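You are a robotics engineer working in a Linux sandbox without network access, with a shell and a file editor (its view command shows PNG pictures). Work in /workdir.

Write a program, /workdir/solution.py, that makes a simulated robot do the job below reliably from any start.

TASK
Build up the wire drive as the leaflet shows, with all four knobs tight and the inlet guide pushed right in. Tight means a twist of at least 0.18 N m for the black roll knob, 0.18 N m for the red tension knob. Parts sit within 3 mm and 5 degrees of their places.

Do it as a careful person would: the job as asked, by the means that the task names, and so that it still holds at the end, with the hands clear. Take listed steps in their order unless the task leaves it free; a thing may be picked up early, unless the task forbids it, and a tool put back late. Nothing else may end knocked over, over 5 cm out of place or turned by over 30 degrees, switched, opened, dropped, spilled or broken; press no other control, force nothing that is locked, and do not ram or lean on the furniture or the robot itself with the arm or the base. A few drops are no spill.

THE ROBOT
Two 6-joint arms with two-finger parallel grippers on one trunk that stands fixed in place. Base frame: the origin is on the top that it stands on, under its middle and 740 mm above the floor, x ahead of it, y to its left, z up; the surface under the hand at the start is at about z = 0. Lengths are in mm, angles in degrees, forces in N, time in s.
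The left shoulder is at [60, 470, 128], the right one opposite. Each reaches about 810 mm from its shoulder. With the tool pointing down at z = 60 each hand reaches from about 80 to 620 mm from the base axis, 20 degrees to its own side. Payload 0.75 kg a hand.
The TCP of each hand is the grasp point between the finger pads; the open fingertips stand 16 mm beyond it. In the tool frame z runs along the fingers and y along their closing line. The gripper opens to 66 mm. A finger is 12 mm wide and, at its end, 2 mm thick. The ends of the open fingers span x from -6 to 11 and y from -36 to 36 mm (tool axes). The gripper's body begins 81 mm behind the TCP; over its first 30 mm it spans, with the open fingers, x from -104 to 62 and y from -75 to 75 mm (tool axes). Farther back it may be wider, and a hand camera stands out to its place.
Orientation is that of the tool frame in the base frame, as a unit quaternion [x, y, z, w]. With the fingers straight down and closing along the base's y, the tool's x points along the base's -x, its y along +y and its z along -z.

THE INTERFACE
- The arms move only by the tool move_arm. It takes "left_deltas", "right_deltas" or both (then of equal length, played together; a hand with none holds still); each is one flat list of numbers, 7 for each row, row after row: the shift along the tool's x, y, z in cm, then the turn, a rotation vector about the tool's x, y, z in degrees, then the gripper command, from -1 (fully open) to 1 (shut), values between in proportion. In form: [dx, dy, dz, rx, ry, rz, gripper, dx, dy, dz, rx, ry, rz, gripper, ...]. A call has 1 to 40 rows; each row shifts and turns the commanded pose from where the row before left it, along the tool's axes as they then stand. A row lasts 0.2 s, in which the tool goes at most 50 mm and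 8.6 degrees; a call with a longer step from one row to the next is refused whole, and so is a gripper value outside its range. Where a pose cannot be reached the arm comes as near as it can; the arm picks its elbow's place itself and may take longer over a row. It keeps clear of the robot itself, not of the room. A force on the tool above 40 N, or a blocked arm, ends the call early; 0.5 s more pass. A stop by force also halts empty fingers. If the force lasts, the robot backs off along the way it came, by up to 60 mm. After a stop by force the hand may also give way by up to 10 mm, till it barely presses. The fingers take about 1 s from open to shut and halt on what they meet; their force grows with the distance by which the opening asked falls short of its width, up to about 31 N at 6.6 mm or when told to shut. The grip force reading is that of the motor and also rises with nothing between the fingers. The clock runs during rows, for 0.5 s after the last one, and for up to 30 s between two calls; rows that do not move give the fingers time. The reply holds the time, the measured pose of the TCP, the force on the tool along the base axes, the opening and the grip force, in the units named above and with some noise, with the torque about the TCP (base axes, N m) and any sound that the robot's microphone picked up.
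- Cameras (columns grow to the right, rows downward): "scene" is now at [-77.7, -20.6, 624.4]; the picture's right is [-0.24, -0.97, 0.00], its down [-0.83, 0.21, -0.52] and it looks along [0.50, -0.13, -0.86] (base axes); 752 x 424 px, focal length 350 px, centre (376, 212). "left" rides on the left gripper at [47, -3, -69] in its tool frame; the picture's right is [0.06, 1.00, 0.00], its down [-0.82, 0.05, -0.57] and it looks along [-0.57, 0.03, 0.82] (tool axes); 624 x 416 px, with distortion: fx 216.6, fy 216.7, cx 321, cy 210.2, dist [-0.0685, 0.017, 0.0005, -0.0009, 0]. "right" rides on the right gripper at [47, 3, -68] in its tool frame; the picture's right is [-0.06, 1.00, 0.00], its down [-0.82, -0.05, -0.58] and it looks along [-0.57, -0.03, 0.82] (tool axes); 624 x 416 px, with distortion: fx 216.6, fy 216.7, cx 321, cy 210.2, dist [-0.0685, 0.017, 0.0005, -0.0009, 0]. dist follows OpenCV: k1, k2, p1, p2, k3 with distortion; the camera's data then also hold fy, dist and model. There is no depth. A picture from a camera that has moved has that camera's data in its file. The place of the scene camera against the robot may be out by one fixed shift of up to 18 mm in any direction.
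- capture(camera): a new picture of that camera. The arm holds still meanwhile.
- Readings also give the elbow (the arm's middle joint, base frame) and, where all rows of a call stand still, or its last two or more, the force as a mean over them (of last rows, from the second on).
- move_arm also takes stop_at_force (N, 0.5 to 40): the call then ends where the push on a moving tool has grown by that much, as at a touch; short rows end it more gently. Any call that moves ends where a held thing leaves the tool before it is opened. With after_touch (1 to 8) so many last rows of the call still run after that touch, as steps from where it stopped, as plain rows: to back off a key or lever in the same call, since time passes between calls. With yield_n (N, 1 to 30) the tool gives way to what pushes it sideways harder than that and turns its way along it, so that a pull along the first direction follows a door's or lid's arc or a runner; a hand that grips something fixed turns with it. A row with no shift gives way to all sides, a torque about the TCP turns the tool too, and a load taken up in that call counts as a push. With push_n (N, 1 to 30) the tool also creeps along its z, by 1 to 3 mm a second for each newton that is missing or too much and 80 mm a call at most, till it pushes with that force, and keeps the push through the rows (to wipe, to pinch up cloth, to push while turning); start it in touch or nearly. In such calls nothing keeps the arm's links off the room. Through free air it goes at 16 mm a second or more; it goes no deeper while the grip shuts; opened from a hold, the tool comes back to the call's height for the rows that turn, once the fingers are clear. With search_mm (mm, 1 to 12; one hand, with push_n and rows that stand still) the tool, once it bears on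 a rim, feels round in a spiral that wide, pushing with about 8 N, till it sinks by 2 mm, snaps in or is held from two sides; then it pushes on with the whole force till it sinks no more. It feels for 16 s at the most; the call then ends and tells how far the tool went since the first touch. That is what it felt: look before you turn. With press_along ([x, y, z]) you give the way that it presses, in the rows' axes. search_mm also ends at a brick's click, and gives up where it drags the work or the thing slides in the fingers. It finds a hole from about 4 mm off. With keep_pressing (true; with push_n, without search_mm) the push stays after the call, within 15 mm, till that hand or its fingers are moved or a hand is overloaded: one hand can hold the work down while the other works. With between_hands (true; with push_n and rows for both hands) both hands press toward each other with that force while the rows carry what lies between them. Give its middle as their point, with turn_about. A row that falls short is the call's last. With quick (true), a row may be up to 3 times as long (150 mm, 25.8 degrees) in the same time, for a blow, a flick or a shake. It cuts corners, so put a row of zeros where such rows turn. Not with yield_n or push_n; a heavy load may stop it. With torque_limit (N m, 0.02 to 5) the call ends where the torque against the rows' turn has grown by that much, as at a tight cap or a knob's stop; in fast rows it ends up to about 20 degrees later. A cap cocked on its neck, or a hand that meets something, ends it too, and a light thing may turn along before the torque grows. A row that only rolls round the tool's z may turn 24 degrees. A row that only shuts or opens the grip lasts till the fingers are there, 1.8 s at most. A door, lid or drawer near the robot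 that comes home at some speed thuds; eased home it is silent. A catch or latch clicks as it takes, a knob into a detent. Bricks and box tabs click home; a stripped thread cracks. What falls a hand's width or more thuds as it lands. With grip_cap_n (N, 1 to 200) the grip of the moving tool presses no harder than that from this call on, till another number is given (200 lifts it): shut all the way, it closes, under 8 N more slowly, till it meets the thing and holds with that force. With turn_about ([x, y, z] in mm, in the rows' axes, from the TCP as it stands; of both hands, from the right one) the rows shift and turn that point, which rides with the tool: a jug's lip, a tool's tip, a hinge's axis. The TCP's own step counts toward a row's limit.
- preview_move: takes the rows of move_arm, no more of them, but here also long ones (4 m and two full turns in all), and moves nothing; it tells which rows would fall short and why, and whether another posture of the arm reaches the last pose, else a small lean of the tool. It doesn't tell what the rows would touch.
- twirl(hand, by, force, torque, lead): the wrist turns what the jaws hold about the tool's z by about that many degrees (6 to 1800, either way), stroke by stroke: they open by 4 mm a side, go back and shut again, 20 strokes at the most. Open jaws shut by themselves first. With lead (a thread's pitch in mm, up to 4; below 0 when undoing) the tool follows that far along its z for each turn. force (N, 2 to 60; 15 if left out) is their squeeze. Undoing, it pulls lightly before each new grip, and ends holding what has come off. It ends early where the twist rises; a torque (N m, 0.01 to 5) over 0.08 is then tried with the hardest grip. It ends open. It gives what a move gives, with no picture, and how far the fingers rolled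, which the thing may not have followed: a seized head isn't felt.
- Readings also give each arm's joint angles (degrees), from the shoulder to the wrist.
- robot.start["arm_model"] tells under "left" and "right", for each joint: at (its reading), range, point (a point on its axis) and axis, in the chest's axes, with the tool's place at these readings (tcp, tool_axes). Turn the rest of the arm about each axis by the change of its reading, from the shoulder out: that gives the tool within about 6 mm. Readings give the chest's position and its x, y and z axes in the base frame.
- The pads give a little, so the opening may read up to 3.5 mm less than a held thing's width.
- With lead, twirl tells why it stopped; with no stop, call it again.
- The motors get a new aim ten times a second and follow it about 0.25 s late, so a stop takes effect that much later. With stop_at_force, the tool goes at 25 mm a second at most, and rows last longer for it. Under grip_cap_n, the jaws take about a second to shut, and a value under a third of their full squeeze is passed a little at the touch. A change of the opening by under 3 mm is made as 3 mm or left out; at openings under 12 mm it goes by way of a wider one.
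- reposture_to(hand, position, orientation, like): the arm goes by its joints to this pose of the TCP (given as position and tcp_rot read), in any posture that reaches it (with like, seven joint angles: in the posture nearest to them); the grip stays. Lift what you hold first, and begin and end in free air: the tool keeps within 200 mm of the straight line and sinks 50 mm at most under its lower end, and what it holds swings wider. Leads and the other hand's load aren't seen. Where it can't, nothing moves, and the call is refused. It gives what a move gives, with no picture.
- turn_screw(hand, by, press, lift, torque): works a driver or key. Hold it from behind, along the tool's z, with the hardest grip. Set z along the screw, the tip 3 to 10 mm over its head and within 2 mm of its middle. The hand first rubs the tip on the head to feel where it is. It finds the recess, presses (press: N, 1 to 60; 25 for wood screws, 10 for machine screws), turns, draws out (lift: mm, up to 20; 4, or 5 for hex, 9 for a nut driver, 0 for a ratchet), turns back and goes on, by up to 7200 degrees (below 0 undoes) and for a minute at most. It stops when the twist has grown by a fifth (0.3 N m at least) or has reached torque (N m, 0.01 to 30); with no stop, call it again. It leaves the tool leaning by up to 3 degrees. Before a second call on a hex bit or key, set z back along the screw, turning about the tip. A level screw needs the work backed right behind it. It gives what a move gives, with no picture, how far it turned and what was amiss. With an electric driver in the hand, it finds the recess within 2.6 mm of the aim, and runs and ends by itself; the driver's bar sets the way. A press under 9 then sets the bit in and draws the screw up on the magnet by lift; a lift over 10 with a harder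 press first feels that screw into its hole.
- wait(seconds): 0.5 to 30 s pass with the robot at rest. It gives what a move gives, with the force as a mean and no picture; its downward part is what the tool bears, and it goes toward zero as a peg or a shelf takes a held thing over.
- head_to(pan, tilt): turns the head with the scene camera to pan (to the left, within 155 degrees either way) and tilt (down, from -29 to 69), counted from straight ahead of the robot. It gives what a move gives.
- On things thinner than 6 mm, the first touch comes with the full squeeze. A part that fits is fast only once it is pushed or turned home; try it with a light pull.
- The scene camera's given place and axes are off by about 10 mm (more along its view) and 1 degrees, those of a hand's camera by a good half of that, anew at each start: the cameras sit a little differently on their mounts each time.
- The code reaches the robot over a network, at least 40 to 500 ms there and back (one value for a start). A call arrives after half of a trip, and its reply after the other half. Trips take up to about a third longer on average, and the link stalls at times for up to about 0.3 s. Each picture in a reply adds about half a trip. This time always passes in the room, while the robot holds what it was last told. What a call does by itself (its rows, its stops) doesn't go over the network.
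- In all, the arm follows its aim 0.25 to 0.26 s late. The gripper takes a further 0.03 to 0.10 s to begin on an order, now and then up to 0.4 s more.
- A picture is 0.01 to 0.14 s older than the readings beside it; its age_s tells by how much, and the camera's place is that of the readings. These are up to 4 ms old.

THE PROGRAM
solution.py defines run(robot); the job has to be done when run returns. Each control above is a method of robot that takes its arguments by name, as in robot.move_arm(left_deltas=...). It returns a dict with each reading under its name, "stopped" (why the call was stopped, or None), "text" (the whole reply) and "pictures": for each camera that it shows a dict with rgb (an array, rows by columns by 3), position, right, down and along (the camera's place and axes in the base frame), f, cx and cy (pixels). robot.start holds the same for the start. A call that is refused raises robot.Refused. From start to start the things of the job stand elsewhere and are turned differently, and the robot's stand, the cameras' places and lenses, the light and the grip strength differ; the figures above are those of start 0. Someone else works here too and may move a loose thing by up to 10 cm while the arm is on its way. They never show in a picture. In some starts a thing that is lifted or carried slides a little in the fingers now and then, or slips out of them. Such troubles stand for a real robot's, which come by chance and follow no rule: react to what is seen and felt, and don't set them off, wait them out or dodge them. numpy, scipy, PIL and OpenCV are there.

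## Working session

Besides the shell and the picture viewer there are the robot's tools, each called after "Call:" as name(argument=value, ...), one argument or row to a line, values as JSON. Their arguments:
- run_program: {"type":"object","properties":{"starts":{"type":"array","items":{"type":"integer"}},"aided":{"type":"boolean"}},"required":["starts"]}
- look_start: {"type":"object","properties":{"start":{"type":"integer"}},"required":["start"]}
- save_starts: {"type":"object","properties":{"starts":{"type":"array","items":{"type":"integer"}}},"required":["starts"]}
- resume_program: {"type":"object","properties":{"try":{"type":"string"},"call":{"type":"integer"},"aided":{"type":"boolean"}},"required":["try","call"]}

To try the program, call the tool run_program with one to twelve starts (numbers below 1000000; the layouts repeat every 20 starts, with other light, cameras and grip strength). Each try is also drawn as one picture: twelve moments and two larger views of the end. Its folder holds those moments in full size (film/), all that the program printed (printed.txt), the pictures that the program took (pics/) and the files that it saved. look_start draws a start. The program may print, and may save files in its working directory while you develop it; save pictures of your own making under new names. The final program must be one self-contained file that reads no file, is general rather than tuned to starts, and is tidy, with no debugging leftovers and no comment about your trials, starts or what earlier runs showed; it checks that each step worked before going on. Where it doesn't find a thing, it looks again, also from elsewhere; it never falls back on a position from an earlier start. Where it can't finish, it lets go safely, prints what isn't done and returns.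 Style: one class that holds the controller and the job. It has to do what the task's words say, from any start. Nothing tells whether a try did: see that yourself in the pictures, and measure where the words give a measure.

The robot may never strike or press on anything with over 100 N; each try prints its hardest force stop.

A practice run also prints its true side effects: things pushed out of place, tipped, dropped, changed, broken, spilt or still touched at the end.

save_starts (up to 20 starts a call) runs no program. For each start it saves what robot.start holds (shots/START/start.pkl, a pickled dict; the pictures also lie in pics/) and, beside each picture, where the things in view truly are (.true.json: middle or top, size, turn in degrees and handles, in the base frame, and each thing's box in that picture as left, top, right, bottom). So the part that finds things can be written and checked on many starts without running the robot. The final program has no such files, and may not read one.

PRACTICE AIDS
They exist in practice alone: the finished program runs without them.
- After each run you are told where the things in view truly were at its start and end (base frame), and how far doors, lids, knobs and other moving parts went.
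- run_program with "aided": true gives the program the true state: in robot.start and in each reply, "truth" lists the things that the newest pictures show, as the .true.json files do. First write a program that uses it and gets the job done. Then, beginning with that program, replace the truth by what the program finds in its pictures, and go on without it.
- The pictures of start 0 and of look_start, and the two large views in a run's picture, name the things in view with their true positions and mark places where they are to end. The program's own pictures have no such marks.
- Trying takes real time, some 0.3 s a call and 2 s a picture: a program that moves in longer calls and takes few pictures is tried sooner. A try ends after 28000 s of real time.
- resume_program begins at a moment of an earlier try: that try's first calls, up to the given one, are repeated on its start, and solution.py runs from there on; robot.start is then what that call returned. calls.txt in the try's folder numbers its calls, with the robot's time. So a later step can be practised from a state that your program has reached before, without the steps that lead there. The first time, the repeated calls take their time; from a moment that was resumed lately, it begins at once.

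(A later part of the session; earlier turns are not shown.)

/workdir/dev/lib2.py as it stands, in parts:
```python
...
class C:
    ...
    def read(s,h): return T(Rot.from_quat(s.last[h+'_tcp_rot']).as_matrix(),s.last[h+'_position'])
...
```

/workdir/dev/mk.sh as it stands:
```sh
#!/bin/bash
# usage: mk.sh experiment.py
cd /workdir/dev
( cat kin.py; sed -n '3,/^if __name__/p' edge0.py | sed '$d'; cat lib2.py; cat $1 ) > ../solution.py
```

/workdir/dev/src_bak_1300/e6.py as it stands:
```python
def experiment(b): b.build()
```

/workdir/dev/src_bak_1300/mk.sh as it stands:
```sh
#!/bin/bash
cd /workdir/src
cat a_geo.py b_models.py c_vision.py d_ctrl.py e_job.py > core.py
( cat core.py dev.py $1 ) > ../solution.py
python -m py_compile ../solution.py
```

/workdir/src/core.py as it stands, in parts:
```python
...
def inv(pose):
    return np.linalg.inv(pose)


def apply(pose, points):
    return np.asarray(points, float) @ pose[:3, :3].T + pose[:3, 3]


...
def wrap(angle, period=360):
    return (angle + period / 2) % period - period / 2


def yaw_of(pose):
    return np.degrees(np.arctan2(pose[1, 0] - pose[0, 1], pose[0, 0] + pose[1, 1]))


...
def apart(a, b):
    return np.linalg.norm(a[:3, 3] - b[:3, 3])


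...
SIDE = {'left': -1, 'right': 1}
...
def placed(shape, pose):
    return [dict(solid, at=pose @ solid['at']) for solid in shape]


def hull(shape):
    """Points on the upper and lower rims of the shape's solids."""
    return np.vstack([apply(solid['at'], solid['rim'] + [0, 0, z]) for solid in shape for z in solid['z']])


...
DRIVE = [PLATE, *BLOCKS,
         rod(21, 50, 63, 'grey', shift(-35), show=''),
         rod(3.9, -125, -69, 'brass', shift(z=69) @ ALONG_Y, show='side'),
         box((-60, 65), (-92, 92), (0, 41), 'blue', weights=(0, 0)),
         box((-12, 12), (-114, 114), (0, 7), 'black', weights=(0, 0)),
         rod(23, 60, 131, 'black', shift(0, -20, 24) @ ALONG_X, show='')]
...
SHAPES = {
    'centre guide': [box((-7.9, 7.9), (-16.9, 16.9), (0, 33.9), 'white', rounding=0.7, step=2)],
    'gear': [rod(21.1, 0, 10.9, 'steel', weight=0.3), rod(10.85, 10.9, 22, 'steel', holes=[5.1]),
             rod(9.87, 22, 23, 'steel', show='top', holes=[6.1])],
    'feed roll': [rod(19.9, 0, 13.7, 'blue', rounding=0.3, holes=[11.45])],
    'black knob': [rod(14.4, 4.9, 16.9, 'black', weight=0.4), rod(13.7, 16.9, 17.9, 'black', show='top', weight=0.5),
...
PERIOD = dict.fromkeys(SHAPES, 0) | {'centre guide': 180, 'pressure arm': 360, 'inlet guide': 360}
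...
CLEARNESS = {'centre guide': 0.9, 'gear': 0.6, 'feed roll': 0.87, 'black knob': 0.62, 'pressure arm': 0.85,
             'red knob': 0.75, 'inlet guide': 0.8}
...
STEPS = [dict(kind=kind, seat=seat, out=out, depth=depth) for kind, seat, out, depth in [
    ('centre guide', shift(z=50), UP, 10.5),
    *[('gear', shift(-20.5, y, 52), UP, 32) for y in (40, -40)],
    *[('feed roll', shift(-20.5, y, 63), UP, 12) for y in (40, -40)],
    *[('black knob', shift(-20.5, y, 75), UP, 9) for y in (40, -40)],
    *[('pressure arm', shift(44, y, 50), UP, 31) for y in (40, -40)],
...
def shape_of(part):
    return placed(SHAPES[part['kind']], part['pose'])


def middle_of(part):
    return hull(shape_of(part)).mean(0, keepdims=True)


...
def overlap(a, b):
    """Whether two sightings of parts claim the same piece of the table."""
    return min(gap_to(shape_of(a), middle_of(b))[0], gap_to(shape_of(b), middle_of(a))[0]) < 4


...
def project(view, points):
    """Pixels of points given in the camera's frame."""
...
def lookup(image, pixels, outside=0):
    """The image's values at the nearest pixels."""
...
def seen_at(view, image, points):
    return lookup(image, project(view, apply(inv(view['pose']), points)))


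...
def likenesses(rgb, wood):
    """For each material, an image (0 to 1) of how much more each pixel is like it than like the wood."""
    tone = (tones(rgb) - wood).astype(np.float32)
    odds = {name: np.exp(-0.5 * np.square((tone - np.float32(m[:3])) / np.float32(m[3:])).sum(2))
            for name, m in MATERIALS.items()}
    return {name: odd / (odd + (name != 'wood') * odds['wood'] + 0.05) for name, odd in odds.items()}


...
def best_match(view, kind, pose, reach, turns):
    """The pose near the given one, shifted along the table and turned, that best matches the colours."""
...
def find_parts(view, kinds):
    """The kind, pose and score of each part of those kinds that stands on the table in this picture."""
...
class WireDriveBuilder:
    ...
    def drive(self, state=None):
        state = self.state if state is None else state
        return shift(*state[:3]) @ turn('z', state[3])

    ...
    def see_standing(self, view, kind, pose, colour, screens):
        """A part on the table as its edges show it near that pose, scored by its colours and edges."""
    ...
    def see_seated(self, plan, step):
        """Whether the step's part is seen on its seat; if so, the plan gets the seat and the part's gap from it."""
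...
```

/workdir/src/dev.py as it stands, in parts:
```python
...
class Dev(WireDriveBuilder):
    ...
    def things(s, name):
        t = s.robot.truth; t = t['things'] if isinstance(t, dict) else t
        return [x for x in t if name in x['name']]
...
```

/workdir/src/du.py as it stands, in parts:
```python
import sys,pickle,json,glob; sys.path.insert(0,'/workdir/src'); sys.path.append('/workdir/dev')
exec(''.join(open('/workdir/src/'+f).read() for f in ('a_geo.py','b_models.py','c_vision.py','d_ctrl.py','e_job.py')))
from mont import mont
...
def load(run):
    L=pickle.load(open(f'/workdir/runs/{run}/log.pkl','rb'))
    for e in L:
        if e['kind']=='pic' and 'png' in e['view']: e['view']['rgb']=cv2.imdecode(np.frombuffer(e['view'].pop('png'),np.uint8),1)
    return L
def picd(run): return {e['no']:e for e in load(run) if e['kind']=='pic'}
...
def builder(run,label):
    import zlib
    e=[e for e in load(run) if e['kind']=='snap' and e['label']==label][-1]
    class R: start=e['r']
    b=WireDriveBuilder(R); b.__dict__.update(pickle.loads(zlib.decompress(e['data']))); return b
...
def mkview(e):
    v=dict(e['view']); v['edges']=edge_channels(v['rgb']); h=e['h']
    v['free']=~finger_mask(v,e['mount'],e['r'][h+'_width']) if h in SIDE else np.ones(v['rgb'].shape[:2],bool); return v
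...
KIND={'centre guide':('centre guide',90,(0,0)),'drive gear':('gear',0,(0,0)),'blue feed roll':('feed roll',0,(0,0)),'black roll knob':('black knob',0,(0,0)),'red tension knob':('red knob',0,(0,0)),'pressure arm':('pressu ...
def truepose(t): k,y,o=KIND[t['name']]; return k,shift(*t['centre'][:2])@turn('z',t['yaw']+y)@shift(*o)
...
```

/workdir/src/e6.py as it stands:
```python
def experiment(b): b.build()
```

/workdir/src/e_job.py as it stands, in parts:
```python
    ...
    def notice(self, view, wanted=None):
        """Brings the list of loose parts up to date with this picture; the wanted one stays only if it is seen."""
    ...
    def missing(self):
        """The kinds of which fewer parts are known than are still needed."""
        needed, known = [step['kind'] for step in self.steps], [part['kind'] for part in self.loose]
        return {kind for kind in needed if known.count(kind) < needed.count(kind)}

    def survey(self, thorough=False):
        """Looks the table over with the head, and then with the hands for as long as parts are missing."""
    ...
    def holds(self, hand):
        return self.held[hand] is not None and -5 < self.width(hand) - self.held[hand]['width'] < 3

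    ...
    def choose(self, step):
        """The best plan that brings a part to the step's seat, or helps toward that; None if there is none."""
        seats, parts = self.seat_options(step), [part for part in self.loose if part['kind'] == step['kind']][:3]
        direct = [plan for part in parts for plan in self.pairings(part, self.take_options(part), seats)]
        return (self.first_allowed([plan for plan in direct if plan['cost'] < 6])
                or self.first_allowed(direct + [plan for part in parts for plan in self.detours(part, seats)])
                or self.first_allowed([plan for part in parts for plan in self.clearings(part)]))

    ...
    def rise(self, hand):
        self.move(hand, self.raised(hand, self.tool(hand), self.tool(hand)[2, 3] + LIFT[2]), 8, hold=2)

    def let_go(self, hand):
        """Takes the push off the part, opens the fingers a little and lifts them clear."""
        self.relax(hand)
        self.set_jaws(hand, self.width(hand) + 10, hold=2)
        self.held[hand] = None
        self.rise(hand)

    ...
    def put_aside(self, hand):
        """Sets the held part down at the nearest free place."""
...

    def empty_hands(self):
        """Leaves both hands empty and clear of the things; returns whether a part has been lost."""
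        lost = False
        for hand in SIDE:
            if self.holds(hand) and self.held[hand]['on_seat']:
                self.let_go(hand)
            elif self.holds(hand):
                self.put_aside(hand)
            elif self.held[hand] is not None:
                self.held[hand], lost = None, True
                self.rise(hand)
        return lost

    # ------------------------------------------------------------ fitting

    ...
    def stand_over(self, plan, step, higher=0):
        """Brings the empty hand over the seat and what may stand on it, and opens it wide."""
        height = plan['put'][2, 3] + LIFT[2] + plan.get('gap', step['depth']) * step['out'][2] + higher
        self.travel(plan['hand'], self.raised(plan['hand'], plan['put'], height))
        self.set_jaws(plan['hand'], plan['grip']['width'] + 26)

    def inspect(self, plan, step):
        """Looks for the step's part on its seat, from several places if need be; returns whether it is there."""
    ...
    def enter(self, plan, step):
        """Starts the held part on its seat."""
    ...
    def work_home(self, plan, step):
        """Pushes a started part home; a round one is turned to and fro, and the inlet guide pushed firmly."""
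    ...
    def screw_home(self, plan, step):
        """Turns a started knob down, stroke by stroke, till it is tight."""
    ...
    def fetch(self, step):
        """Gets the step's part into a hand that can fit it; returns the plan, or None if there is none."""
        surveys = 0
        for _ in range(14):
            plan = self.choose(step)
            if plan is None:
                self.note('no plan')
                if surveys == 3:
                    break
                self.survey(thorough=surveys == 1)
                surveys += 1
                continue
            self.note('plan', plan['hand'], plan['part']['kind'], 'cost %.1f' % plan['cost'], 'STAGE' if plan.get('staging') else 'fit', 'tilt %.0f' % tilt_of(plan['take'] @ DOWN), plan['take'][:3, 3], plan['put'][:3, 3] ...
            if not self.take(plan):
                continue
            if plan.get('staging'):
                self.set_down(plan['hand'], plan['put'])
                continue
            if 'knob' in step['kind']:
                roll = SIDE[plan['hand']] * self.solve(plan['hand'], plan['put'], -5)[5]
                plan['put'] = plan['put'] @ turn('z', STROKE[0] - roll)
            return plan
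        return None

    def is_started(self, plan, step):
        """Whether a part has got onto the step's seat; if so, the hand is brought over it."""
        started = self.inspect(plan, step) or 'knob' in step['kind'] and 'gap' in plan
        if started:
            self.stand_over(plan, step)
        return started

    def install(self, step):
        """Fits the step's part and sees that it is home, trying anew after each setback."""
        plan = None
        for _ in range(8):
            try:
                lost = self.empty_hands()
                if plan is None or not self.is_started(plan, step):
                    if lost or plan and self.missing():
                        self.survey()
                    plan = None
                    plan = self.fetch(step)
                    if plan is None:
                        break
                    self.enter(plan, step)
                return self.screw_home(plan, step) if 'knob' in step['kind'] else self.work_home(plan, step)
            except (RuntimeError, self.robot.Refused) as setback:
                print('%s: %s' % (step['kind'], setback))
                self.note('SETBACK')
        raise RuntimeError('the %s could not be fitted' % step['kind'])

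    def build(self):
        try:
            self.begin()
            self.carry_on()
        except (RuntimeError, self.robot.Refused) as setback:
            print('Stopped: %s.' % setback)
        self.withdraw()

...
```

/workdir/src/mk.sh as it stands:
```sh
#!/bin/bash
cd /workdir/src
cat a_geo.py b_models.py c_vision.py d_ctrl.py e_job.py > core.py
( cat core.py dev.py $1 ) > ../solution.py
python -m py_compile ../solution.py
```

```bash
cd /workdir/src; cat > t8.py <<'E'
from du import *
import re,time
# see_seated on absent and present parts, in logged pictures with an empty hand
class B(WireDriveBuilder):
    def look(s,c): return s.v
    def see_drive(s,h,v,screens=()): return s.D,1
    def note(s,w): s.w=w
res={}
for run in sys.argv[1:]:
    L=load(run); done=0; pend=None
    for e in L:
        if e['kind']=='snap': done=e['label']; pend=done
        if e['kind']=='pic' and 'drive' in e and e['held'][e['h']] is None:
            if pend is None and e['no']%3: continue
            if pend is not None and (pend,run) in res: continue
            res[(pend,run)]=[]
            class R: start=e['r']
            b=B(R); b.state=e['state']; v=mkview(e); v['pose']=e['cam']; b.v=v; b.D=e['drive']
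            n=0 if pend is None else done+1
            b.fitted=sum([placed(SHAPES[s['kind']],s['seat']) for s in STEPS[:n]],[])
            for i,st in enumerate(STEPS):
                need={3:1,4:2,5:3,6:4,9:7,10:8}.get(i,-1)
                if i>=n and need<n:
                    seat=(b.D@st['seat'])[:3,3]; c=apply(inv(v['pose']),seat); u=project(v,c)
                    if np.linalg.norm(c)>(230) or not lookup(v['free'],u[None])[0]: continue
                    b.see_seated(dict(hand=e['h']),st); sh=float(b.w.split()[-1])
                    res.setdefault(st['kind'],[]).append((sh,run[9:],e['no'],i,b.w.split()[1]))
for k in SHAPES:
    r=sorted(res.get(k,[]),reverse=True); print(k,len(r),'thr %.2f'%(0.66*CLEARNESS[k]),r[:6])
E
time python t8.py $(ls ../runs | grep -E '^017_' | head -6) & python t8.py $(ls ../runs | grep -E '^017_' | tail -6) > /tmp/o2; wait; cat /tmp/o2; for k in "centre guide" gear "feed roll" "black knob" "pressure arm" "red knob" "inlet guide"; do echo "$k: $(for r in ../runs/017_*; do awk -v k="$k" '/== STEP/{on=index($0,"STEP " k)>0} on&&/seated/{print $NF}' $r/printed.txt; done | sort -n | head -12 | tr '\n' ' ')"; done
```

```text
centre guide 26 thr 0.59 [(0.35, '15', 18, 0, '3.5'), (0.32, '19', 15, 0, '6.9'), (0.27, '12', 18, 0, '3.2'), (0.25, '11', 18, 0, '3.6'), (0.24, '22', 18, 0, '3.4'), (0.18, '11', 6, 0, '-0.4')]
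gear 60 thr 0.40 [(0.39, '19', 12, 2, '10.5'), (0.35, '16', 29, 1, '26.9'), (0.35, '16', 18, 2, '22.1'), (0.31, '12', 15, 1, '33.9'), (0.31, '11', 18, 2, '21.9'), (0.3, '15', 18, 2, '27.5')]
feed roll 15 thr 0.57 [(0.36, '16', 35, 3, '-1.8'), (0.36, '11', 35, 3, '2.9'), (0.35, '19', 31, 3, '1.6'), (0.34, '11', 42, 4, '1.9'), (0.32, '22', 36, 3, '-1.9'), (0.29, '12', 43, 3, '0.5')]
black knob 12 thr 0.41 [(0.32, '19', 49, 6, '2.3'), (0.27, '16', 49, 5, '4.4'), (0.26, '22', 60, 5, '4.6'), (0.23, '19', 49, 5, '-0.3'), (0.22, '19', 43, 5, '1.2'), (0.22, '11', 54, 6, '3.5')]
pressure arm 84 thr 0.56 [(0.4, '22', 36, 8, '25.2'), (0.39, '22', 9, 7, '24.8'), (0.36, '22', 44, 7, '21.2'), (0.33, '11', 60, 8, '10.5'), (0.33, '11', 42, 7, '29.6'), (0.32, '19', 43, 8, '15.5')]
red knob 16 thr 0.49 [(0.26, '16', 95, 10, '0.1'), (0.25, '16', 89, 9, '0.6'), (0.23, '19', 90, 10, '3.6'), (0.16, '12', 101, 9, '5.0'), (0.16, '11', 92, 10, '0.4'), (0.13, '19', 84, 9, '3.7')]
inlet guide 45 thr 0.53 [(0.5, '12', 32, 11, '10.1'), (0.41, '16', 95, 11, '3.0'), (0.4, '16', 89, 11, '11.9'), (0.37, '22', 66, 11, '4.7'), (0.37, '16', 21, 11, '0.4'), (0.34, '19', 25, 11, '28.1')]
centre guide 22 thr 0.59 [(0.42, '8', 18, 0, '7.2'), (0.31, '5', 18, 0, '2.7'), (0.23, '8', 6, 0, '7.1'), (0.2, '8', 21, 0, '8.7'), (0.2, '4', 12, 0, '7.5'), (0.18, '8', 15, 0, '7.5')]
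gear 55 thr 0.40 [(0.37, '8', 15, 2, '25.0'), (0.36, '9', 15, 2, '19.7'), (0.27, '8', 37, 2, '31.2'), (0.27, '7', 12, 1, '0.7'), (0.27, '5', 18, 1, '25.5'), (0.26, '9', 38, 2, '17.4')]
feed roll 16 thr 0.57 [(0.45, '8', 43, 4, '2.9'), (0.44, '4', 34, 3, '-1.6'), (0.39, '8', 37, 3, '1.8'), (0.38, '9', 38, 3, '3.8'), (0.38, '4', 43, 4, '-1.7'), (0.35, '5', 40, 3, '3.2')]
black knob 13 thr 0.41 [(0.39, '5', 53, 5, '7.8'), (0.35, '7', 74, 6, '3.3'), (0.3, '8', 49, 5, '6.0'), (0.24, '9', 53, 5, '2.5'), (0.24, '5', 59, 6, '4.3'), (0.24, '4', 59, 6, '6.7')]
pressure arm 86 thr 0.56 [(0.39, '9', 9, 8, '28.2'), (0.35, '8', 21, 8, '13.9'), (0.34, '26', 68, 8, '-1.1'), (0.33, '4', 6, 7, '27.6'), (0.32, '7', 74, 7, '2.9'), (0.3, '7', 32, 8, '2.6')]
red knob 16 thr 0.49 [(0.24, '8', 88, 9, '3.1'), (0.23, '4', 96, 9, '3.8'), (0.2, '7', 117, 10, '-1.4'), (0.19, '9', 103, 10, '-0.4'), (0.17, '8', 121, 9, '1.0'), (0.14, '26', 96, 10, '6.7')]
inlet guide 42 thr 0.53 [(0.56, '7', 117, 11, '7.7'), (0.53, '8', 9, 11, '14.1'), (0.37, '7', 32, 11, '3.6'), (0.36, '9', 118, 11, '2.0'), (0.35, '5', 53, 11, '18.5'), (0.32, '4', 34, 11, '24.3')]
centre guide: 0.83 0.86 0.88 0.89 0.91 0.92 0.95 0.96 0.97 0.97 0.99 0.99 
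gear: 0.45 0.46 0.47 0.49 0.49 0.51 0.52 0.53 0.54 0.54 0.55 0.58 
feed roll: 0.78 0.81 0.82 0.85 0.85 0.86 0.87 0.88 0.92 0.92 0.93 0.93 
black knob: 0.47 0.47 0.49 0.49 0.49 0.50 0.50 0.51 0.51 0.51 0.51 0.52 
pressure arm: 0.31 0.57 0.59 0.61 0.67 0.68 0.69 0.70 0.72 0.74 0.77 0.77 
red knob: 0.06 0.55 0.58 0.59 0.59 0.60 0.61 0.61 0.62 0.63 0.63 0.64 
inlet guide: 0.00 0.24 0.28 0.38 0.45 0.54 0.58 0.67 0.69 0.71 0.76 0.78 
real	1m28.962s
user	0m58.479s
sys	0m0.403s
```

```bash
cd /workdir/src; python - <<'E'
def sub(f,a,b,n=1):
    s=open(f).read(); assert s.count(a)==n,(f,a,s.count(a)); open(f,'w').write(s.replace(a,b))
def between(f,a,b,new):
    s=open(f).read(); i=s.index(a); j=s.index(b,i); open(f,'w').write(s[:i]+new+s[j:])
f='e_job.py'
between(f,'    def is_started(','    def build(','''    def is_started(self, plan, step):
        """After a setback: whether a part has got onto the step's seat. If so, the hand is brought over it."""
        started = 'gap' in plan and (self.inspect(plan, step) or 'knob' in step['kind'])
        if not started and self.missing():
            self.survey()
            started = step['kind'] in self.missing() and self.inspect(plan, step)
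        if started:
            self.stand_over(plan, step)
        return started

    def install(self, step):
        """Fits the step's part and sees that it is home, trying anew after each setback."""
        plan = None
        for _ in range(8):
            try:
                self.empty_hands()
                if plan is None or not self.is_started(plan, step):
                    plan = None
                    plan = self.fetch(step)
                    if plan is None:
                        break
                    self.enter(plan, step)
                return self.screw_home(plan, step) if 'knob' in step['kind'] else self.work_home(plan, step)
            except (RuntimeError, self.robot.Refused) as setback:
                print('%s: %s' % (step['kind'], setback))
                self.note('SETBACK')
        raise RuntimeError('the %s could not be fitted' % step['kind'])

''')
between(f,'    def empty_hands(','    # ------------------------------------------------------------ fitting','''    def empty_hands(self):
        """Leaves both hands empty and clear of the things."""
        for hand in SIDE:
            if self.holds(hand) and self.held[hand]['on_seat']:
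                self.let_go(hand)
            elif self.holds(hand):
                self.put_aside(hand)
            elif self.held[hand] is not None:
                self.held[hand] = None
                self.rise(hand)

''')
sub(f,'''        surveys = 0
        for _ in range(14):
            plan = self.choose(step)
''','''        surveys = 0
        if self.missing():
            self.survey()
        for _ in range(14):
            plan = self.choose(step)
''')
E
cat > t.py <<'E'
from du import *
import time
# replay notice on logged survey pictures; compare with truth at start
for run in sys.argv[1:]:
    L=load(run); b=builder(run,0); b.loose=[]; b.note=lambda *w:None; out=[]; s=int(run.split('start')[1])
    T=[]
    for c in ('scene','left','right'):
        for k in (s%20,s%20+20,s%20+40):
            for t in json.load(open(f'/workdir/shots/{k}/pics/000_{c}.true.json'))['things']:
                if t['name'] in KIND:
                    p=dict(kind=truepose(t)[0],pose=truepose(t)[1])
                    if not any(overlap(p,o) for o in T): T.append(p)
    first=True
    for e in L:
        if e['kind']=='snap': break
        if e['kind']=='pic' and 'drive' not in e and e['no']>5 and (e['h']=='scene' or not first):
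            first=False
            v=mkview(e); v['like']=likenesses(v['rgb'],e['wood']); b.state=e['state']; t0=time.time(); b.notice(v)
            bad=[]
            for p in b.loose:
                m=[t for t in T if t['kind']==p['kind'] and np.linalg.norm(middle_of(t)-middle_of(p))<25]
                if not m: bad.append(('FALSE',p['kind'],p['pose'][:2,3].round(),round(p['score'],2)))
                elif PERIOD[p['kind']] and abs(wrap(yaw_of(p['pose'])-yaw_of(m[0]['pose']),PERIOD[p['kind']]))>15: bad.append(('YAW',p['kind'],round(wrap(yaw_of(p['pose'])-yaw_of(m[0]['pose']))),round(p['score'],2)))
            print(run[4:],e['no'],e['h'],len(b.loose),b.missing(),'%.1fs'%(time.time()-t0),bad)
E
python t.py $(ls ../runs | grep -E '^01[67]_' | head -8) & python t.py $(ls ../runs | grep -E '^01[67]_' | tail -8) > /tmp/o2; wait; cat /tmp/o2
```

```text
start10 20 scene 12 set() 4.1s []
start14 23 scene 11 {'feed roll'} 5.4s []
start2 23 scene 12 set() 7.3s []
start6 19 scene 12 {'feed roll'} 4.1s [('YAW', 'inlet guide', 169, 0.42)]
start11 23 scene 12 set() 4.1s []
start12 23 scene 12 set() 3.6s []
start15 23 scene 11 {'feed roll'} 3.5s [('FALSE', 'inlet guide', array([221., 313.]), 0.5)]
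start15 24 left 12 {'feed roll'} 2.4s [('FALSE', 'inlet guide', array([221., 313.]), 0.5)]
start15 25 left 13 set() 2.7s [('FALSE', 'inlet guide', array([221., 313.]), 0.5)]
start15 26 left 13 set() 3.0s [('FALSE', 'inlet guide', array([221., 313.]), 0.5)]
start15 27 left 13 set() 1.9s [('FALSE', 'inlet guide', array([221., 313.]), 0.5)]
start15 28 right 13 set() 1.8s [('FALSE', 'inlet guide', array([221., 313.]), 0.5)]
start15 29 right 13 set() 4.4s [('FALSE', 'inlet guide', array([221., 313.]), 0.5)]
start15 30 right 12 set() 4.7s []
start15 31 right 12 set() 1.7s []
start16 23 scene 12 set() 3.9s []
start19 19 scene 13 set() 5.0s [('FALSE', 'inlet guide', array([115.,  56.]), 0.47)]
start22 23 scene 10 {'feed roll'} 6.0s []
start26 19 scene 13 set() 4.9s [('FALSE', 'inlet guide', array([105., 235.]), 0.45)]
start4 18 scene 11 {'gear'} 3.8s []
start4 19 left 11 {'gear'} 2.0s []
start4 20 left 12 set() 1.5s []
start5 23 scene 11 {'black knob'} 4.4s []
start5 24 left 11 {'black knob'} 1.6s []
start5 25 left 11 {'black knob'} 1.2s []
start5 26 left 11 {'black knob'} 2.3s []
start5 27 left 11 {'black knob'} 2.1s []
start5 28 right 12 set() 3.3s []
start7 18 scene 12 set() 5.9s []
start8 22 scene 12 set() 5.2s []
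start9 21 scene 11 {'feed roll'} 4.2s []
start9 22 left 11 {'feed roll'} 1.4s []
start9 23 left 12 set() 1.5s []
```

```bash
cd /workdir/src; cat > t9.py <<'E'
from du import *
for run,no in (('017_start22',23),('016_start14',23),('016_start6',19),('017_start9',21),('017_start5',23),('017_start4',18)):
    e=picd(run)[no]; b=builder(run,0); old=b.loose; b.loose=[]; v=mkview(e); v['like']=likenesses(v['rgb'],e['wood']); b.state=e['state']; b.notice(v)
    built=placed(DRIVE,b.drive())
    for p in old:
        if not any(overlap(p,o) and o['kind']==p['kind'] and (not PERIOD[p['kind']] or abs(wrap(yaw_of(p['pose'])-yaw_of(o['pose']),PERIOD[p['kind']]))<20) for o in b.loose):
            pose,c=best_match(v,p['kind'],p['pose'],9,(0,-10,10) if PERIOD[p['kind']] else (0,)); q=b.see_standing(v,p['kind'],pose,c,built)
            print(run,p['kind'],p['pose'][:2,3],'old %.2f'%p['score'],'col %.2f clear %.2f'%(c,q['clearness']),'shown %.2f'%seen_at(v,v['clear'],hull(shape_of(p))).mean(),[(k,ps[:2,3].round(),round(s,2)) for k,ps,s in find_parts(v,[p['kind']]) if apart(ps,p['pose'])<30],[(o['kind'],round(o['score'],2)) for o in b.loose if overlap(o,p)])
E
python t9.py
```

```text
017_start22 feed roll [147.98 -32.26] old 0.55 col 0.45 clear 0.87 shown 1.00 [('feed roll', array([148., -34.]), 0.44)] []
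017_start22 feed roll [423.6 135. ] old 0.49 col 0.42 clear 0.91 shown 1.00 [('feed roll', array([423., 136.]), 0.42)] []
016_start14 feed roll [468.5  56. ] old 0.51 col 0.45 clear 0.84 shown 0.79 [('feed roll', array([471.,  56.]), 0.45)] []
016_start6 feed roll [329.5  63. ] old 0.48 col 0.40 clear 0.94 shown 0.62 [('feed roll', array([330.,  64.]), 0.4)] []
017_start9 feed roll [465.83 140.79] old 0.79 col 0.39 clear 0.84 shown 0.50 [] []
017_start5 black knob [ 375.56 -141.65] old 0.86 col 0.36 clear 1.10 shown 0.54 [] []
017_start4 gear [443.09  -0.41] old 0.72 col 0.44 clear 0.86 shown 0.47 [] []
```

```bash
cd /workdir/src; ./mk.sh e6.py
```

```text
(no output)
```

Call:
run_program(
  starts=[105,115,119,101,103,110,113,117,118,100,108,114],
)

```text
start 105: the program ran to its end; ended at 2163 s after 948 calls; force stops 0; side effects: none; picture: runs/019_start105/film.png
truly, at the start (base frame, mm): centre guide middle [167.0, 142.0, 17.0], turned 17.0 degrees; inlet guide middle [333.0, 146.0, 8.0], turned 112.0 degrees; drive gear middle [352.0, 336.0, 12.0], turned -158.0 degrees; blue feed roll middle [484.0, 63.0, 7.0], turned 157.0 degrees; pressure arm middle [200.0, -278.0, 14.0], turned 179.0 degrees; drive gear middle [218.0, -50.0, 12.0], turned 2.0 degrees; blue feed roll middle [152.0, 253.0, 7.0], turned 88.0 degrees; pressure arm middle [496.0, -388.0, 14.0], turned 115.0 degrees; black roll knob middle [380.0, -140.0, 10.0], turned 49.0 degrees; red tension knob middle [255.0, -105.0, 14.0], turned 1.0 degrees; black roll knob middle [349.0, -274.0, 10.0], turned 64.0 degrees; red tension knob middle [282.0, -195.0, 14.0], turned -40.0 degrees; wire drive leaflet middle [644.0, -41.0, 133.0], turned -96.0 degrees
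truly, at the end (base frame, mm): centre guide middle [340.0, 0.0, 67.0], turned -90.0 degrees; inlet guide middle [340.0, 93.0, 69.0], turned -155.0 degrees; drive gear middle [320.0, 40.0, 64.0], turned 104.0 degrees; blue feed roll middle [319.0, 41.0, 69.0], turned 80.0 degrees; pressure arm middle [368.0, -40.0, 64.0], turned -90.0 degrees; drive gear middle [320.0, -40.0, 64.0], turned 68.0 degrees; blue feed roll middle [320.0, -40.0, 69.0], turned 165.0 degrees; pressure arm middle [369.0, 40.0, 64.0], turned -90.0 degrees; black roll knob middle [320.0, -40.0, 85.0], turned 141.0 degrees; red tension knob middle [384.0, -63.0, 86.0], turned 168.0 degrees; black roll knob middle [319.0, 40.0, 85.0], turned -61.0 degrees; red tension knob middle [384.0, 63.0, 86.0], turned -60.0 degrees

start 115: the program ran to its end; ended at 1521 s after 786 calls; force stops 0; side effects: none; picture: runs/019_start115/film.png
truly, at the start (base frame, mm): centre guide middle [215.0, 6.0, 17.0], turned -45.0 degrees; inlet guide middle [235.0, 288.0, 8.0], turned 107.0 degrees; drive gear middle [253.0, 147.0, 12.0], turned -168.0 degrees; blue feed roll middle [352.0, 182.0, 7.0], turned 159.0 degrees; pressure arm middle [453.0, -201.0, 14.0], turned -38.0 degrees; drive gear middle [588.0, 208.0, 12.0], turned 25.0 degrees; blue feed roll middle [154.0, -60.0, 7.0], turned 144.0 degrees; pressure arm middle [415.0, -371.0, 14.0], turned 78.0 degrees; black roll knob middle [252.0, -132.0, 10.0], turned 168.0 degrees; red tension knob middle [301.0, -151.0, 14.0], turned 94.0 degrees; black roll knob middle [294.0, -235.0, 10.0], turned -99.0 degrees; red tension knob middle [232.0, -311.0, 14.0], turned -74.0 degrees; wire drive leaflet middle [631.0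, -100.0, 133.0], turned -86.0 degrees
truly, at the end (base frame, mm): centre guide middle [340.0, 0.0, 67.0], turned 89.0 degrees; inlet guide middle [340.0, 93.0, 69.0], turned -99.0 degrees; drive gear middle [319.0, 40.0, 64.0], turned 104.0 degrees; blue feed roll middle [320.0, 40.0, 69.0], turned 92.0 degrees; pressure arm middle [369.0, -39.0, 64.0], turned -91.0 degrees; drive gear middle [320.0, -40.0, 64.0], turned -63.0 degrees; blue feed roll middle [319.0, -40.0, 69.0], turned 100.0 degrees; pressure arm middle [369.0, 40.0, 64.0], turned -90.0 degrees; black roll knob middle [320.0, -40.0, 85.0], turned 5.0 degrees; red tension knob middle [384.0, 63.0, 86.0], turned 34.0 degrees; black roll knob middle [319.0, 40.0, 85.0], turned -22.0 degrees; red tension knob middle [384.0, -63.0, 86.0], turned 57.0 degrees

start 119: the program ran to its end; ended at 1537 s after 724 calls; force stops 0; side effects: none; picture: runs/019_start119/film.png
truly, at the start (base frame, mm): centre guide middle [186.0, 1.0, 17.0], turned -22.0 degrees; inlet guide middle [99.0, 30.0, 8.0], turned 60.0 degrees; drive gear middle [418.0, -35.0, 12.0], turned 105.0 degrees; blue feed roll middle [134.0, -78.0, 7.0], turned -114.0 degrees; pressure arm middle [423.0, -447.0, 14.0], turned -137.0 degrees; drive gear middle [258.0, 159.0, 12.0], turned -22.0 degrees; blue feed roll middle [366.0, 52.0, 7.0], turned -63.0 degrees; pressure arm middle [49.0, -236.0, 14.0], turned 173.0 degrees; black roll knob middle [263.0, -293.0, 10.0], turned -32.0 degrees; red tension knob middle [125.0, -159.0, 14.0], turned -41.0 degrees; black roll knob middle [177.0, -243.0, 10.0], turned -72.0 degrees; red tension knob middle [258.0, -420.0, 14.0], turned 16.0 degrees;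 wire drive leaflet middle [603.0, -151.0, 133.0], turned -89.0 degrees
truly, at the end (base frame, mm): centre guide middle [290.0, -100.0, 67.0], turned -91.0 degrees; inlet guide middle [290.0, -6.0, 69.0], turned -2.0 degrees; drive gear middle [270.0, -60.0, 64.0], turned 162.0 degrees; blue feed roll middle [269.0, -139.0, 69.0], turned 167.0 degrees; pressure arm middle [319.0, -60.0, 64.0], turned -90.0 degrees; drive gear middle [269.0, -140.0, 64.0], turned -32.0 degrees; blue feed roll middle [270.0, -61.0, 69.0], turned -6.0 degrees; pressure arm middle [319.0, -139.0, 64.0], turned -91.0 degrees; black roll knob middle [270.0, -140.0, 85.0], turned 160.0 degrees; red tension knob middle [334.0, -163.0, 86.0], turned -8.0 degrees; black roll knob middle [269.0, -60.0, 85.0], turned 124.0 degrees; red tension knob middle [334.0, -37.0, 86.0], turned -150.0 degrees; wire drive leaflet middle [603.0, -151.0, 133.0], turned -89.0 degrees

start 101: the program ran to its end; ended at 1403 s after 732 calls; force stops 0; side effects: none; picture: runs/019_start101/film.png
truly, at the start (base frame, mm): centre guide middle [122.0, 147.0, 17.0], turned 84.0 degrees; inlet guide middle [271.0, 155.0, 8.0], turned 75.0 degrees; drive gear middle [430.0, 232.0, 12.0], turned 82.0 degrees; blue feed roll middle [438.0, -135.0, 7.0], turned 7.0 degrees; pressure arm middle [573.0, -322.0, 14.0], turned -5.0 degrees; drive gear middle [442.0, 347.0, 12.0], turned 94.0 degrees; blue feed roll middle [357.0, 276.0, 7.0], turned 7.0 degrees; pressure arm middle [145.0, -169.0, 14.0], turned -109.0 degrees; black roll knob middle [241.0, -92.0, 10.0], turned -90.0 degrees; red tension knob middle [284.0, -243.0, 14.0], turned -93.0 degrees; black roll knob middle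 [356.0, -183.0, 10.0], turned -116.0 degrees; red tension knob middle [382.0, -237.0, 14.0], turned -147.0 degrees; wire drive leaflet middle [604.0, 3.0, 133.0], turned -88.0 degrees
truly, at the end (base frame, mm): centre guide middle [340.0, 0.0, 67.0], turned -92.0 degrees; inlet guide middle [340.0, 93.0, 69.0], turned -162.0 degrees; drive gear middle [320.0, 40.0, 64.0], turned -13.0 degrees; blue feed roll middle [319.0, -39.0, 69.0], turned 83.0 degrees; pressure arm middle [369.0, -40.0, 64.0], turned -90.0 degrees; drive gear middle [319.0, -40.0, 64.0], turned 12.0 degrees; blue feed roll middle [319.0, 41.0, 69.0], turned -82.0 degrees; pressure arm middle [369.0, 41.0, 64.0], turned -90.0 degrees; black roll knob middle [319.0, 40.0, 85.0], turned 111.0 degrees; red tension knob middle [384.0, 63.0, 86.0], turned -127.0 degrees; black roll knob middle [320.0, -40.0, 85.0], turned 83.0 degrees; red tension knob middle [384.0, -63.0, 86.0], turned 46.0 degrees

start 103: the program ran to its end; ended at 2300 s after 1160 calls; force stops 0; side effects: fd inlet is still touched; picture: runs/019_start103/film.png
truly, at the start (base frame, mm): centre guide middle [183.0, 113.0, 17.0], turned -159.0 degrees; inlet guide middle [103.0, 204.0, 8.0], turned 72.0 degrees; drive gear middle [402.0, 74.0, 12.0], turned -111.0 degrees; blue feed roll middle [146.0, -31.0, 7.0], turned 65.0 degrees; pressure arm middle [407.0, -269.0, 14.0], turned -45.0 degrees; drive gear middle [319.0, 311.0, 12.0], turned 41.0 degrees; blue feed roll middle [261.0, 194.0, 7.0], turned 164.0 degrees; pressure arm middle [429.0, -145.0, 14.0], turned 147.0 degrees; black roll knob middle [318.0, -194.0, 10.0], turned 70.0 degrees; red tension knob middle [199.0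, -236.0, 14.0], turned 60.0 degrees; black roll knob middle [279.0, -261.0, 10.0], turned 41.0 degrees; red tension knob middle [182.0, -297.0, 14.0], turned -66.0 degrees; wire drive leaflet middle [602.0, 2.0, 133.0], turned -88.0 degrees
truly, at the end (base frame, mm): centre guide middle [290.0, -49.0, 67.0], turned -90.0 degrees; inlet guide middle [238.0, 373.0, 225.0], turned -83.0 degrees; drive gear middle [269.0, -90.0, 64.0], turned -83.0 degrees; blue feed roll middle [269.0, -90.0, 69.0], turned -9.0 degrees; pressure arm middle [319.0, -9.0, 64.0], turned -91.0 degrees; drive gear middle [270.0, -10.0, 64.0], turned -44.0 degrees; blue feed roll middle [270.0, -10.0, 69.0], turned 92.0 degrees; pressure arm middle [319.0, -90.0, 64.0], turned -91.0 degrees; black roll knob middle [270.0, -90.0, 85.0], turned 149.0 degrees; red tension knob middle [334.0, 13.0, 86.0], turned -95.0 degrees; black roll knob middle [270.0, -10.0, 85.0], turned -116.0 degrees; red tension knob middle [334.0, -113.0, 86.0], turned 123.0 degrees

start 110: the program ran to its end; ended at 1497 s after 760 calls; force stops 0; side effects: none; picture: runs/019_start110/film.png
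truly, at the start (base frame, mm): centre guide middle [128.0, 231.0, 17.0], turned 179.0 degrees; inlet guide middle [323.0, 297.0, 8.0], turned 126.0 degrees; drive gear middle [148.0, 69.0, 12.0], turned 154.0 degrees; blue feed roll middle [121.0, 339.0, 7.0], turned 32.0 degrees; pressure arm middle [96.0, -291.0, 14.0], turned 87.0 degrees; drive gear middle [391.0, 357.0, 12.0], turned 135.0 degrees; blue feed roll middle [188.0, 198.0, 7.0], turned 120.0 degrees; pressure arm middle [344.0, -352.0, 14.0], turned 8.0 degrees; black roll knob middle [161.0, -24.0, 10.0], turned -86.0 degrees; red tension knob middle [222.0, -154.0, 14.0], turned -124.0 degrees; black roll knob middle [158.0, -159.0, 10.0], turned -39.0 degrees; red tension knob middle [349.0, -146.0, 14.0], turned 28.0 degrees; wire drive leaflet middle [596.0, 155.0, 133.0], turned -85.0 degrees
truly, at the end (base frame, mm): centre guide middle [290.0, 50.0, 67.0], turned -91.0 degrees; inlet guide middle [290.0, 143.0, 69.0], turned -19.0 degrees; drive gear middle [270.0, 10.0, 64.0], turned -161.0 degrees; blue feed roll middle [270.0, 9.0, 69.0], turned 167.0 degrees; pressure arm middle [319.0, 10.0, 64.0], turned -91.0 degrees; drive gear middle [269.0, 90.0, 64.0], turned 49.0 degrees; blue feed roll middle [269.0, 90.0, 69.0], turned 33.0 degrees; pressure arm middle [319.0, 90.0, 64.0], turned -90.0 degrees; black roll knob middle [269.0, 90.0, 85.0], turned 157.0 degrees; red tension knob middle [334.0, 113.0, 86.0], turned 71.0 degrees; black roll knob middle [270.0, 10.0, 85.0], turned 168.0 degrees; red tension knob middle [334.0, -13.0, 86.0], turned -131.0 degrees; wire drive leaflet middle [596.0, 155.0, 133.0], turned -85.0 degrees

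start 113: the program ran to its end; ended at 1454 s after 779 calls; force stops 0; side effects: none; picture: runs/019_start113/film.png
truly, at the start (base frame, mm): centre guide middle [228.0, 126.0, 17.0], turned -86.0 degrees; inlet guide middle [282.0, 114.0, 8.0], turned 87.0 degrees; drive gear middle [148.0, -125.0, 12.0], turned -100.0 degrees; blue feed roll middle [70.0, 110.0, 7.0], turned -141.0 degrees; pressure arm middle [358.0, -225.0, 14.0], turned -18.0 degrees; drive gear middle [277.0, 210.0, 12.0], turned 147.0 degrees; blue feed roll middle [514.0, 253.0, 7.0], turned -32.0 degrees; pressure arm middle [460.0, -376.0, 14.0], turned 161.0 degrees; black roll knob middle [229.0, -275.0, 10.0], turned -98.0 degrees; red tension knob middle [253.0, -189.0, 14.0], turned 129.0 degrees; black roll knob middle [280.0, -326.0, 10.0], turned -97.0 degrees; red tension knob middle [137.0, -264.0, 14.0], turned 66.0 degrees; wire drive leaflet middle [553.0, -25.0, 133.0], turned -90.0 degrees
truly, at the end (base frame, mm): centre guide middle [290.0, -50.0, 67.0], turned -90.0 degrees; inlet guide middle [290.0, 43.0, 69.0], turned -4.0 degrees; drive gear middle [270.0, -90.0, 64.0], turned -137.0 degrees; blue feed roll middle [270.0, -90.0, 69.0], turned -82.0 degrees; pressure arm middle [319.0, -90.0, 64.0], turned -90.0 degrees; drive gear middle [269.0, -10.0, 64.0], turned 50.0 degrees; blue feed roll middle [269.0, -11.0, 69.0], turned -72.0 degrees; pressure arm middle [319.0, -9.0, 64.0], turned -91.0 degrees; black roll knob middle [270.0, -10.0, 85.0], turned 104.0 degrees; red tension knob middle [334.0, -113.0, 86.0], turned -82.0 degrees; black roll knob middle [269.0, -90.0, 85.0], turned 106.0 degrees; red tension knob middle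 [334.0, 13.0, 86.0], turned -93.0 degrees

start 117: the program ran to its end; ended at 93 s after 45 calls; force stops 0; side effects: none; picture: runs/019_start117/film.png
truly, at the start (base frame, mm): centre guide middle [186.0, 73.0, 17.0], turned 177.0 degrees; inlet guide middle [326.0, 93.0, 8.0], turned 91.0 degrees; drive gear middle [92.0, -77.0, 12.0], turned -27.0 degrees; blue feed roll middle [152.0, -159.0, 7.0], turned 18.0 degrees; pressure arm middle [479.0, -30.0, 14.0], turned -163.0 degrees; drive gear middle [147.0, 210.0, 12.0], turned -149.0 degrees; blue feed roll middle [414.0, 212.0, 7.0], turned 132.0 degrees; pressure arm middle [403.0, -389.0, 14.0], turned 110.0 degrees; black roll knob middle [366.0, -266.0, 10.0], turned 62.0 degrees; red tension knob middle [204.0, -277.0, 14.0], turned 89.0 degrees; black roll knob middle [223.0, -341.0, 10.0], turned -84.0 degrees; red tension knob middle [156.0, -297.0, 14.0], turned -37.0 degrees; wire drive leaflet middle [655.0, -60.0, 133.0], turned -91.0 degrees
truly, at the end (base frame, mm): centre guide middle [186.0, 73.0, 17.0], turned 177.0 degrees; inlet guide middle [326.0, 93.0, 8.0], turned 91.0 degrees; drive gear middle [92.0, -77.0, 12.0], turned -27.0 degrees; blue feed roll middle [152.0, -159.0, 7.0], turned 18.0 degrees; pressure arm middle [479.0, -30.0, 14.0], turned -163.0 degrees; drive gear middle [147.0, 210.0, 12.0], turned -149.0 degrees; blue feed roll middle [414.0, 212.0, 7.0], turned 132.0 degrees; pressure arm middle [403.0, -389.0, 14.0], turned 110.0 degrees; black roll knob middle [366.0, -266.0, 10.0], turned 62.0 degrees; red tension knob middle [204.0, -277.0, 14.0], turned 89.0 degrees; black roll knob middle [223.0, -341.0, 10.0], turned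 -84.0 degrees; red tension knob middle [156.0, -297.0, 14.0], turned -37.0 degrees

start 118: the program ran to its end; ended at 73 s after 45 calls; force stops 0; side effects: none; picture: runs/019_start118/film.png
truly, at the start (base frame, mm): centre guide middle [272.0, 76.0, 17.0], turned -56.0 degrees; inlet guide middle [163.0, 99.0, 8.0], turned 69.0 degrees; drive gear middle [88.0, 164.0, 12.0], turned -71.0 degrees; blue feed roll middle [503.0, -63.0, 7.0], turned 178.0 degrees; pressure arm middle [440.0, -293.0, 14.0], turned -8.0 degrees; drive gear middle [160.0, 30.0, 12.0], turned -178.0 degrees; blue feed roll middle [390.0, 127.0, 7.0], turned -93.0 degrees; pressure arm middle [260.0, -467.0, 14.0], turned -171.0 degrees; black roll knob middle [254.0, -228.0, 10.0], turned -74.0 degrees; red tension knob middle [183.0, -213.0, 14.0], turned 87.0 degrees; black roll knob middle [455.0, -382.0, 10.0], turned -89.0 degrees; red tension knob middle [281.0, -353.0, 14.0], turned -9.0 degrees; wire drive leaflet middle [665.0, -156.0, 133.0], turned -90.0 degrees
truly, at the end (base frame, mm): centre guide middle [272.0, 76.0, 17.0], turned -56.0 degrees; inlet guide middle [163.0, 99.0, 8.0], turned 69.0 degrees; drive gear middle [88.0, 164.0, 12.0], turned -71.0 degrees; blue feed roll middle [503.0, -63.0, 7.0], turned 178.0 degrees; pressure arm middle [440.0, -293.0, 14.0], turned -8.0 degrees; drive gear middle [160.0, 30.0, 12.0], turned -178.0 degrees; blue feed roll middle [390.0, 127.0, 7.0], turned -93.0 degrees; pressure arm middle [260.0, -467.0, 14.0], turned -171.0 degrees; black roll knob middle [254.0, -228.0, 10.0], turned -74.0 degrees; red tension knob middle [183.0, -213.0, 14.0], turned 87.0 degrees; black roll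 knob middle [455.0, -382.0, 10.0], turned -89.0 degrees; red tension knob middle [281.0, -353.0, 14.0], turned -9.0 degrees

start 100: the program ran to its end; ended at 1386 s after 713 calls; force stops 0; side effects: none; picture: runs/019_start100/film.png
truly, at the start (base frame, mm): centre guide middle [194.0, 51.0, 17.0], turned -174.0 degrees; inlet guide middle [227.0, 163.0, 8.0], turned 127.0 degrees; drive gear middle [297.0, 121.0, 12.0], turned 83.0 degrees; blue feed roll middle [435.0, -188.0, 7.0], turned 120.0 degrees; pressure arm middle [340.0, -267.0, 14.0], turned 73.0 degrees; drive gear middle [402.0, 235.0, 12.0], turned -21.0 degrees; blue feed roll middle [448.0, -11.0, 7.0], turned 177.0 degrees; pressure arm middle [431.0, -351.0, 14.0], turned -103.0 degrees; black roll knob middle [175.0, -125.0, 10.0], turned -13.0 degrees; red tension knob middle [257.0, -285.0, 14.0], turned -173.0 degrees; black roll knob middle [331.0, -354.0, 10.0], turned -91.0 degrees; red tension knob middle [136.0, -279.0, 14.0], turned -172.0 degrees; wire drive leaflet middle [603.0, -126.0, 133.0], turned -89.0 degrees
truly, at the end (base frame, mm): centre guide middle [290.0, -100.0, 67.0], turned 90.0 degrees; inlet guide middle [290.0, -7.0, 69.0], turned -146.0 degrees; drive gear middle [270.0, -140.0, 64.0], turned 91.0 degrees; blue feed roll middle [270.0, -61.0, 69.0], turned 122.0 degrees; pressure arm middle [319.0, -140.0, 64.0], turned -90.0 degrees; drive gear middle [270.0, -60.0, 64.0], turned -95.0 degrees; blue feed roll middle [270.0, -139.0, 69.0], turned -139.0 degrees; pressure arm middle [319.0, -59.0, 64.0], turned -91.0 degrees; black roll knob middle [269.0, -60.0, 85.0], turned -171.0 degrees; red tension knob middle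 [334.0, -37.0, 86.0], turned 24.0 degrees; black roll knob middle [270.0, -140.0, 85.0], turned 106.0 degrees; red tension knob middle [334.0, -163.0, 86.0], turned 22.0 degrees; wire drive leaflet middle [603.0, -126.0, 133.0], turned -89.0 degrees

start 108: the program ran to its end; ended at 742 s after 327 calls; force stops 0; side effects: none; picture: runs/019_start108/film.png
truly, at the start (base frame, mm): centre guide middle [198.0, 32.0, 17.0], turned -58.0 degrees; inlet guide middle [275.0, 179.0, 8.0], turned 54.0 degrees; drive gear middle [174.0, 179.0, 12.0], turned -36.0 degrees; blue feed roll middle [311.0, 270.0, 7.0], turned -111.0 degrees; pressure arm middle [410.0, -293.0, 14.0], turned -24.0 degrees; drive gear middle [258.0, 369.0, 12.0], turned -165.0 degrees; blue feed roll middle [361.0, 355.0, 7.0], turned -144.0 degrees; pressure arm middle [442.0, -104.0, 14.0], turned 109.0 degrees; black roll knob middle [368.0, -166.0, 10.0], turned 165.0 degrees; red tension knob middle [252.0, -93.0, 14.0], turned 24.0 degrees; black roll knob middle [296.0, -231.0, 10.0], turned 178.0 degrees; red tension knob middle [192.0, -243.0, 14.0], turned -90.0 degrees; wire drive leaflet middle [652.0, -68.0, 133.0], turned -87.0 degrees
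truly, at the end (base frame, mm): centre guide middle [340.0, 0.0, 67.0], turned 89.0 degrees; inlet guide middle [275.0, 172.0, 8.0], turned -101.0 degrees; drive gear middle [319.0, 40.0, 64.0], turned -136.0 degrees; blue feed roll middle [348.0, 206.0, 7.0], turned -110.0 degrees; pressure arm middle [410.0, -293.0, 14.0], turned -24.0 degrees; drive gear middle [277.0, 204.0, 20.0], turned 102.0 degrees; blue feed roll middle [361.0, 355.0, 7.0], turned -144.0 degrees; pressure arm middle [442.0, -104.0, 14.0], turned 109.0 degrees; black roll knob middle [368.0, -166.0, 10.0], turned 165.0 degrees; red tension knob middle [252.0, -93.0, 14.0], turned 24.0 degrees; black roll knob middle [296.0, -231.0, 10.0], turned 178.0 degrees; red tension knob middle [192.0, -243.0, 14.0], turned -90.0 degrees

start 114: the program ran to its end; ended at 1708 s after 786 calls; force stops 0; side effects: none; picture: runs/019_start114/film.png
truly, at the start (base frame, mm): centre guide middle [100.0, 93.0, 17.0], turned -85.0 degrees; inlet guide middle [305.0, 249.0, 8.0], turned 83.0 degrees; drive gear middle [507.0, 308.0, 12.0], turned 154.0 degrees; blue feed roll middle [472.0, 53.0, 7.0], turned -129.0 degrees; pressure arm middle [401.0, -401.0, 14.0], turned -123.0 degrees; drive gear middle [373.0, 146.0, 12.0], turned -37.0 degrees; blue feed roll middle [371.0, 234.0, 7.0], turned 61.0 degrees; pressure arm middle [65.0, -190.0, 14.0], turned -177.0 degrees; black roll knob middle [394.0, -148.0, 10.0], turned 42.0 degrees; red tension knob middle [235.0, -164.0, 14.0], turned 112.0 degrees; black roll knob middle [300.0, -193.0, 10.0], turned -52.0 degrees; red tension knob middle [170.0, -214.0, 14.0], turned 48.0 degrees; wire drive leaflet middle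 [620.0, -54.0, 133.0], turned -92.0 degrees
truly, at the end (base frame, mm): centre guide middle [340.0, 0.0, 67.0], turned 90.0 degrees; inlet guide middle [340.0, 93.0, 69.0], turned -165.0 degrees; drive gear middle [320.0, -40.0, 64.0], turned 74.0 degrees; blue feed roll middle [320.0, -40.0, 69.0], turned -125.0 degrees; pressure arm middle [369.0, 40.0, 64.0], turned -90.0 degrees; drive gear middle [320.0, 40.0, 64.0], turned -12.0 degrees; blue feed roll middle [319.0, 40.0, 69.0], turned -32.0 degrees; pressure arm middle [369.0, -40.0, 64.0], turned -90.0 degrees; black roll knob middle [320.0, -40.0, 85.0], turned -120.0 degrees; red tension knob middle [384.0, 63.0, 86.0], turned -165.0 degrees; black roll knob middle [319.0, 40.0, 85.0], turned 139.0 degrees; red tension knob middle [384.0, -63.0, 86.0], turned -117.0 degrees
```

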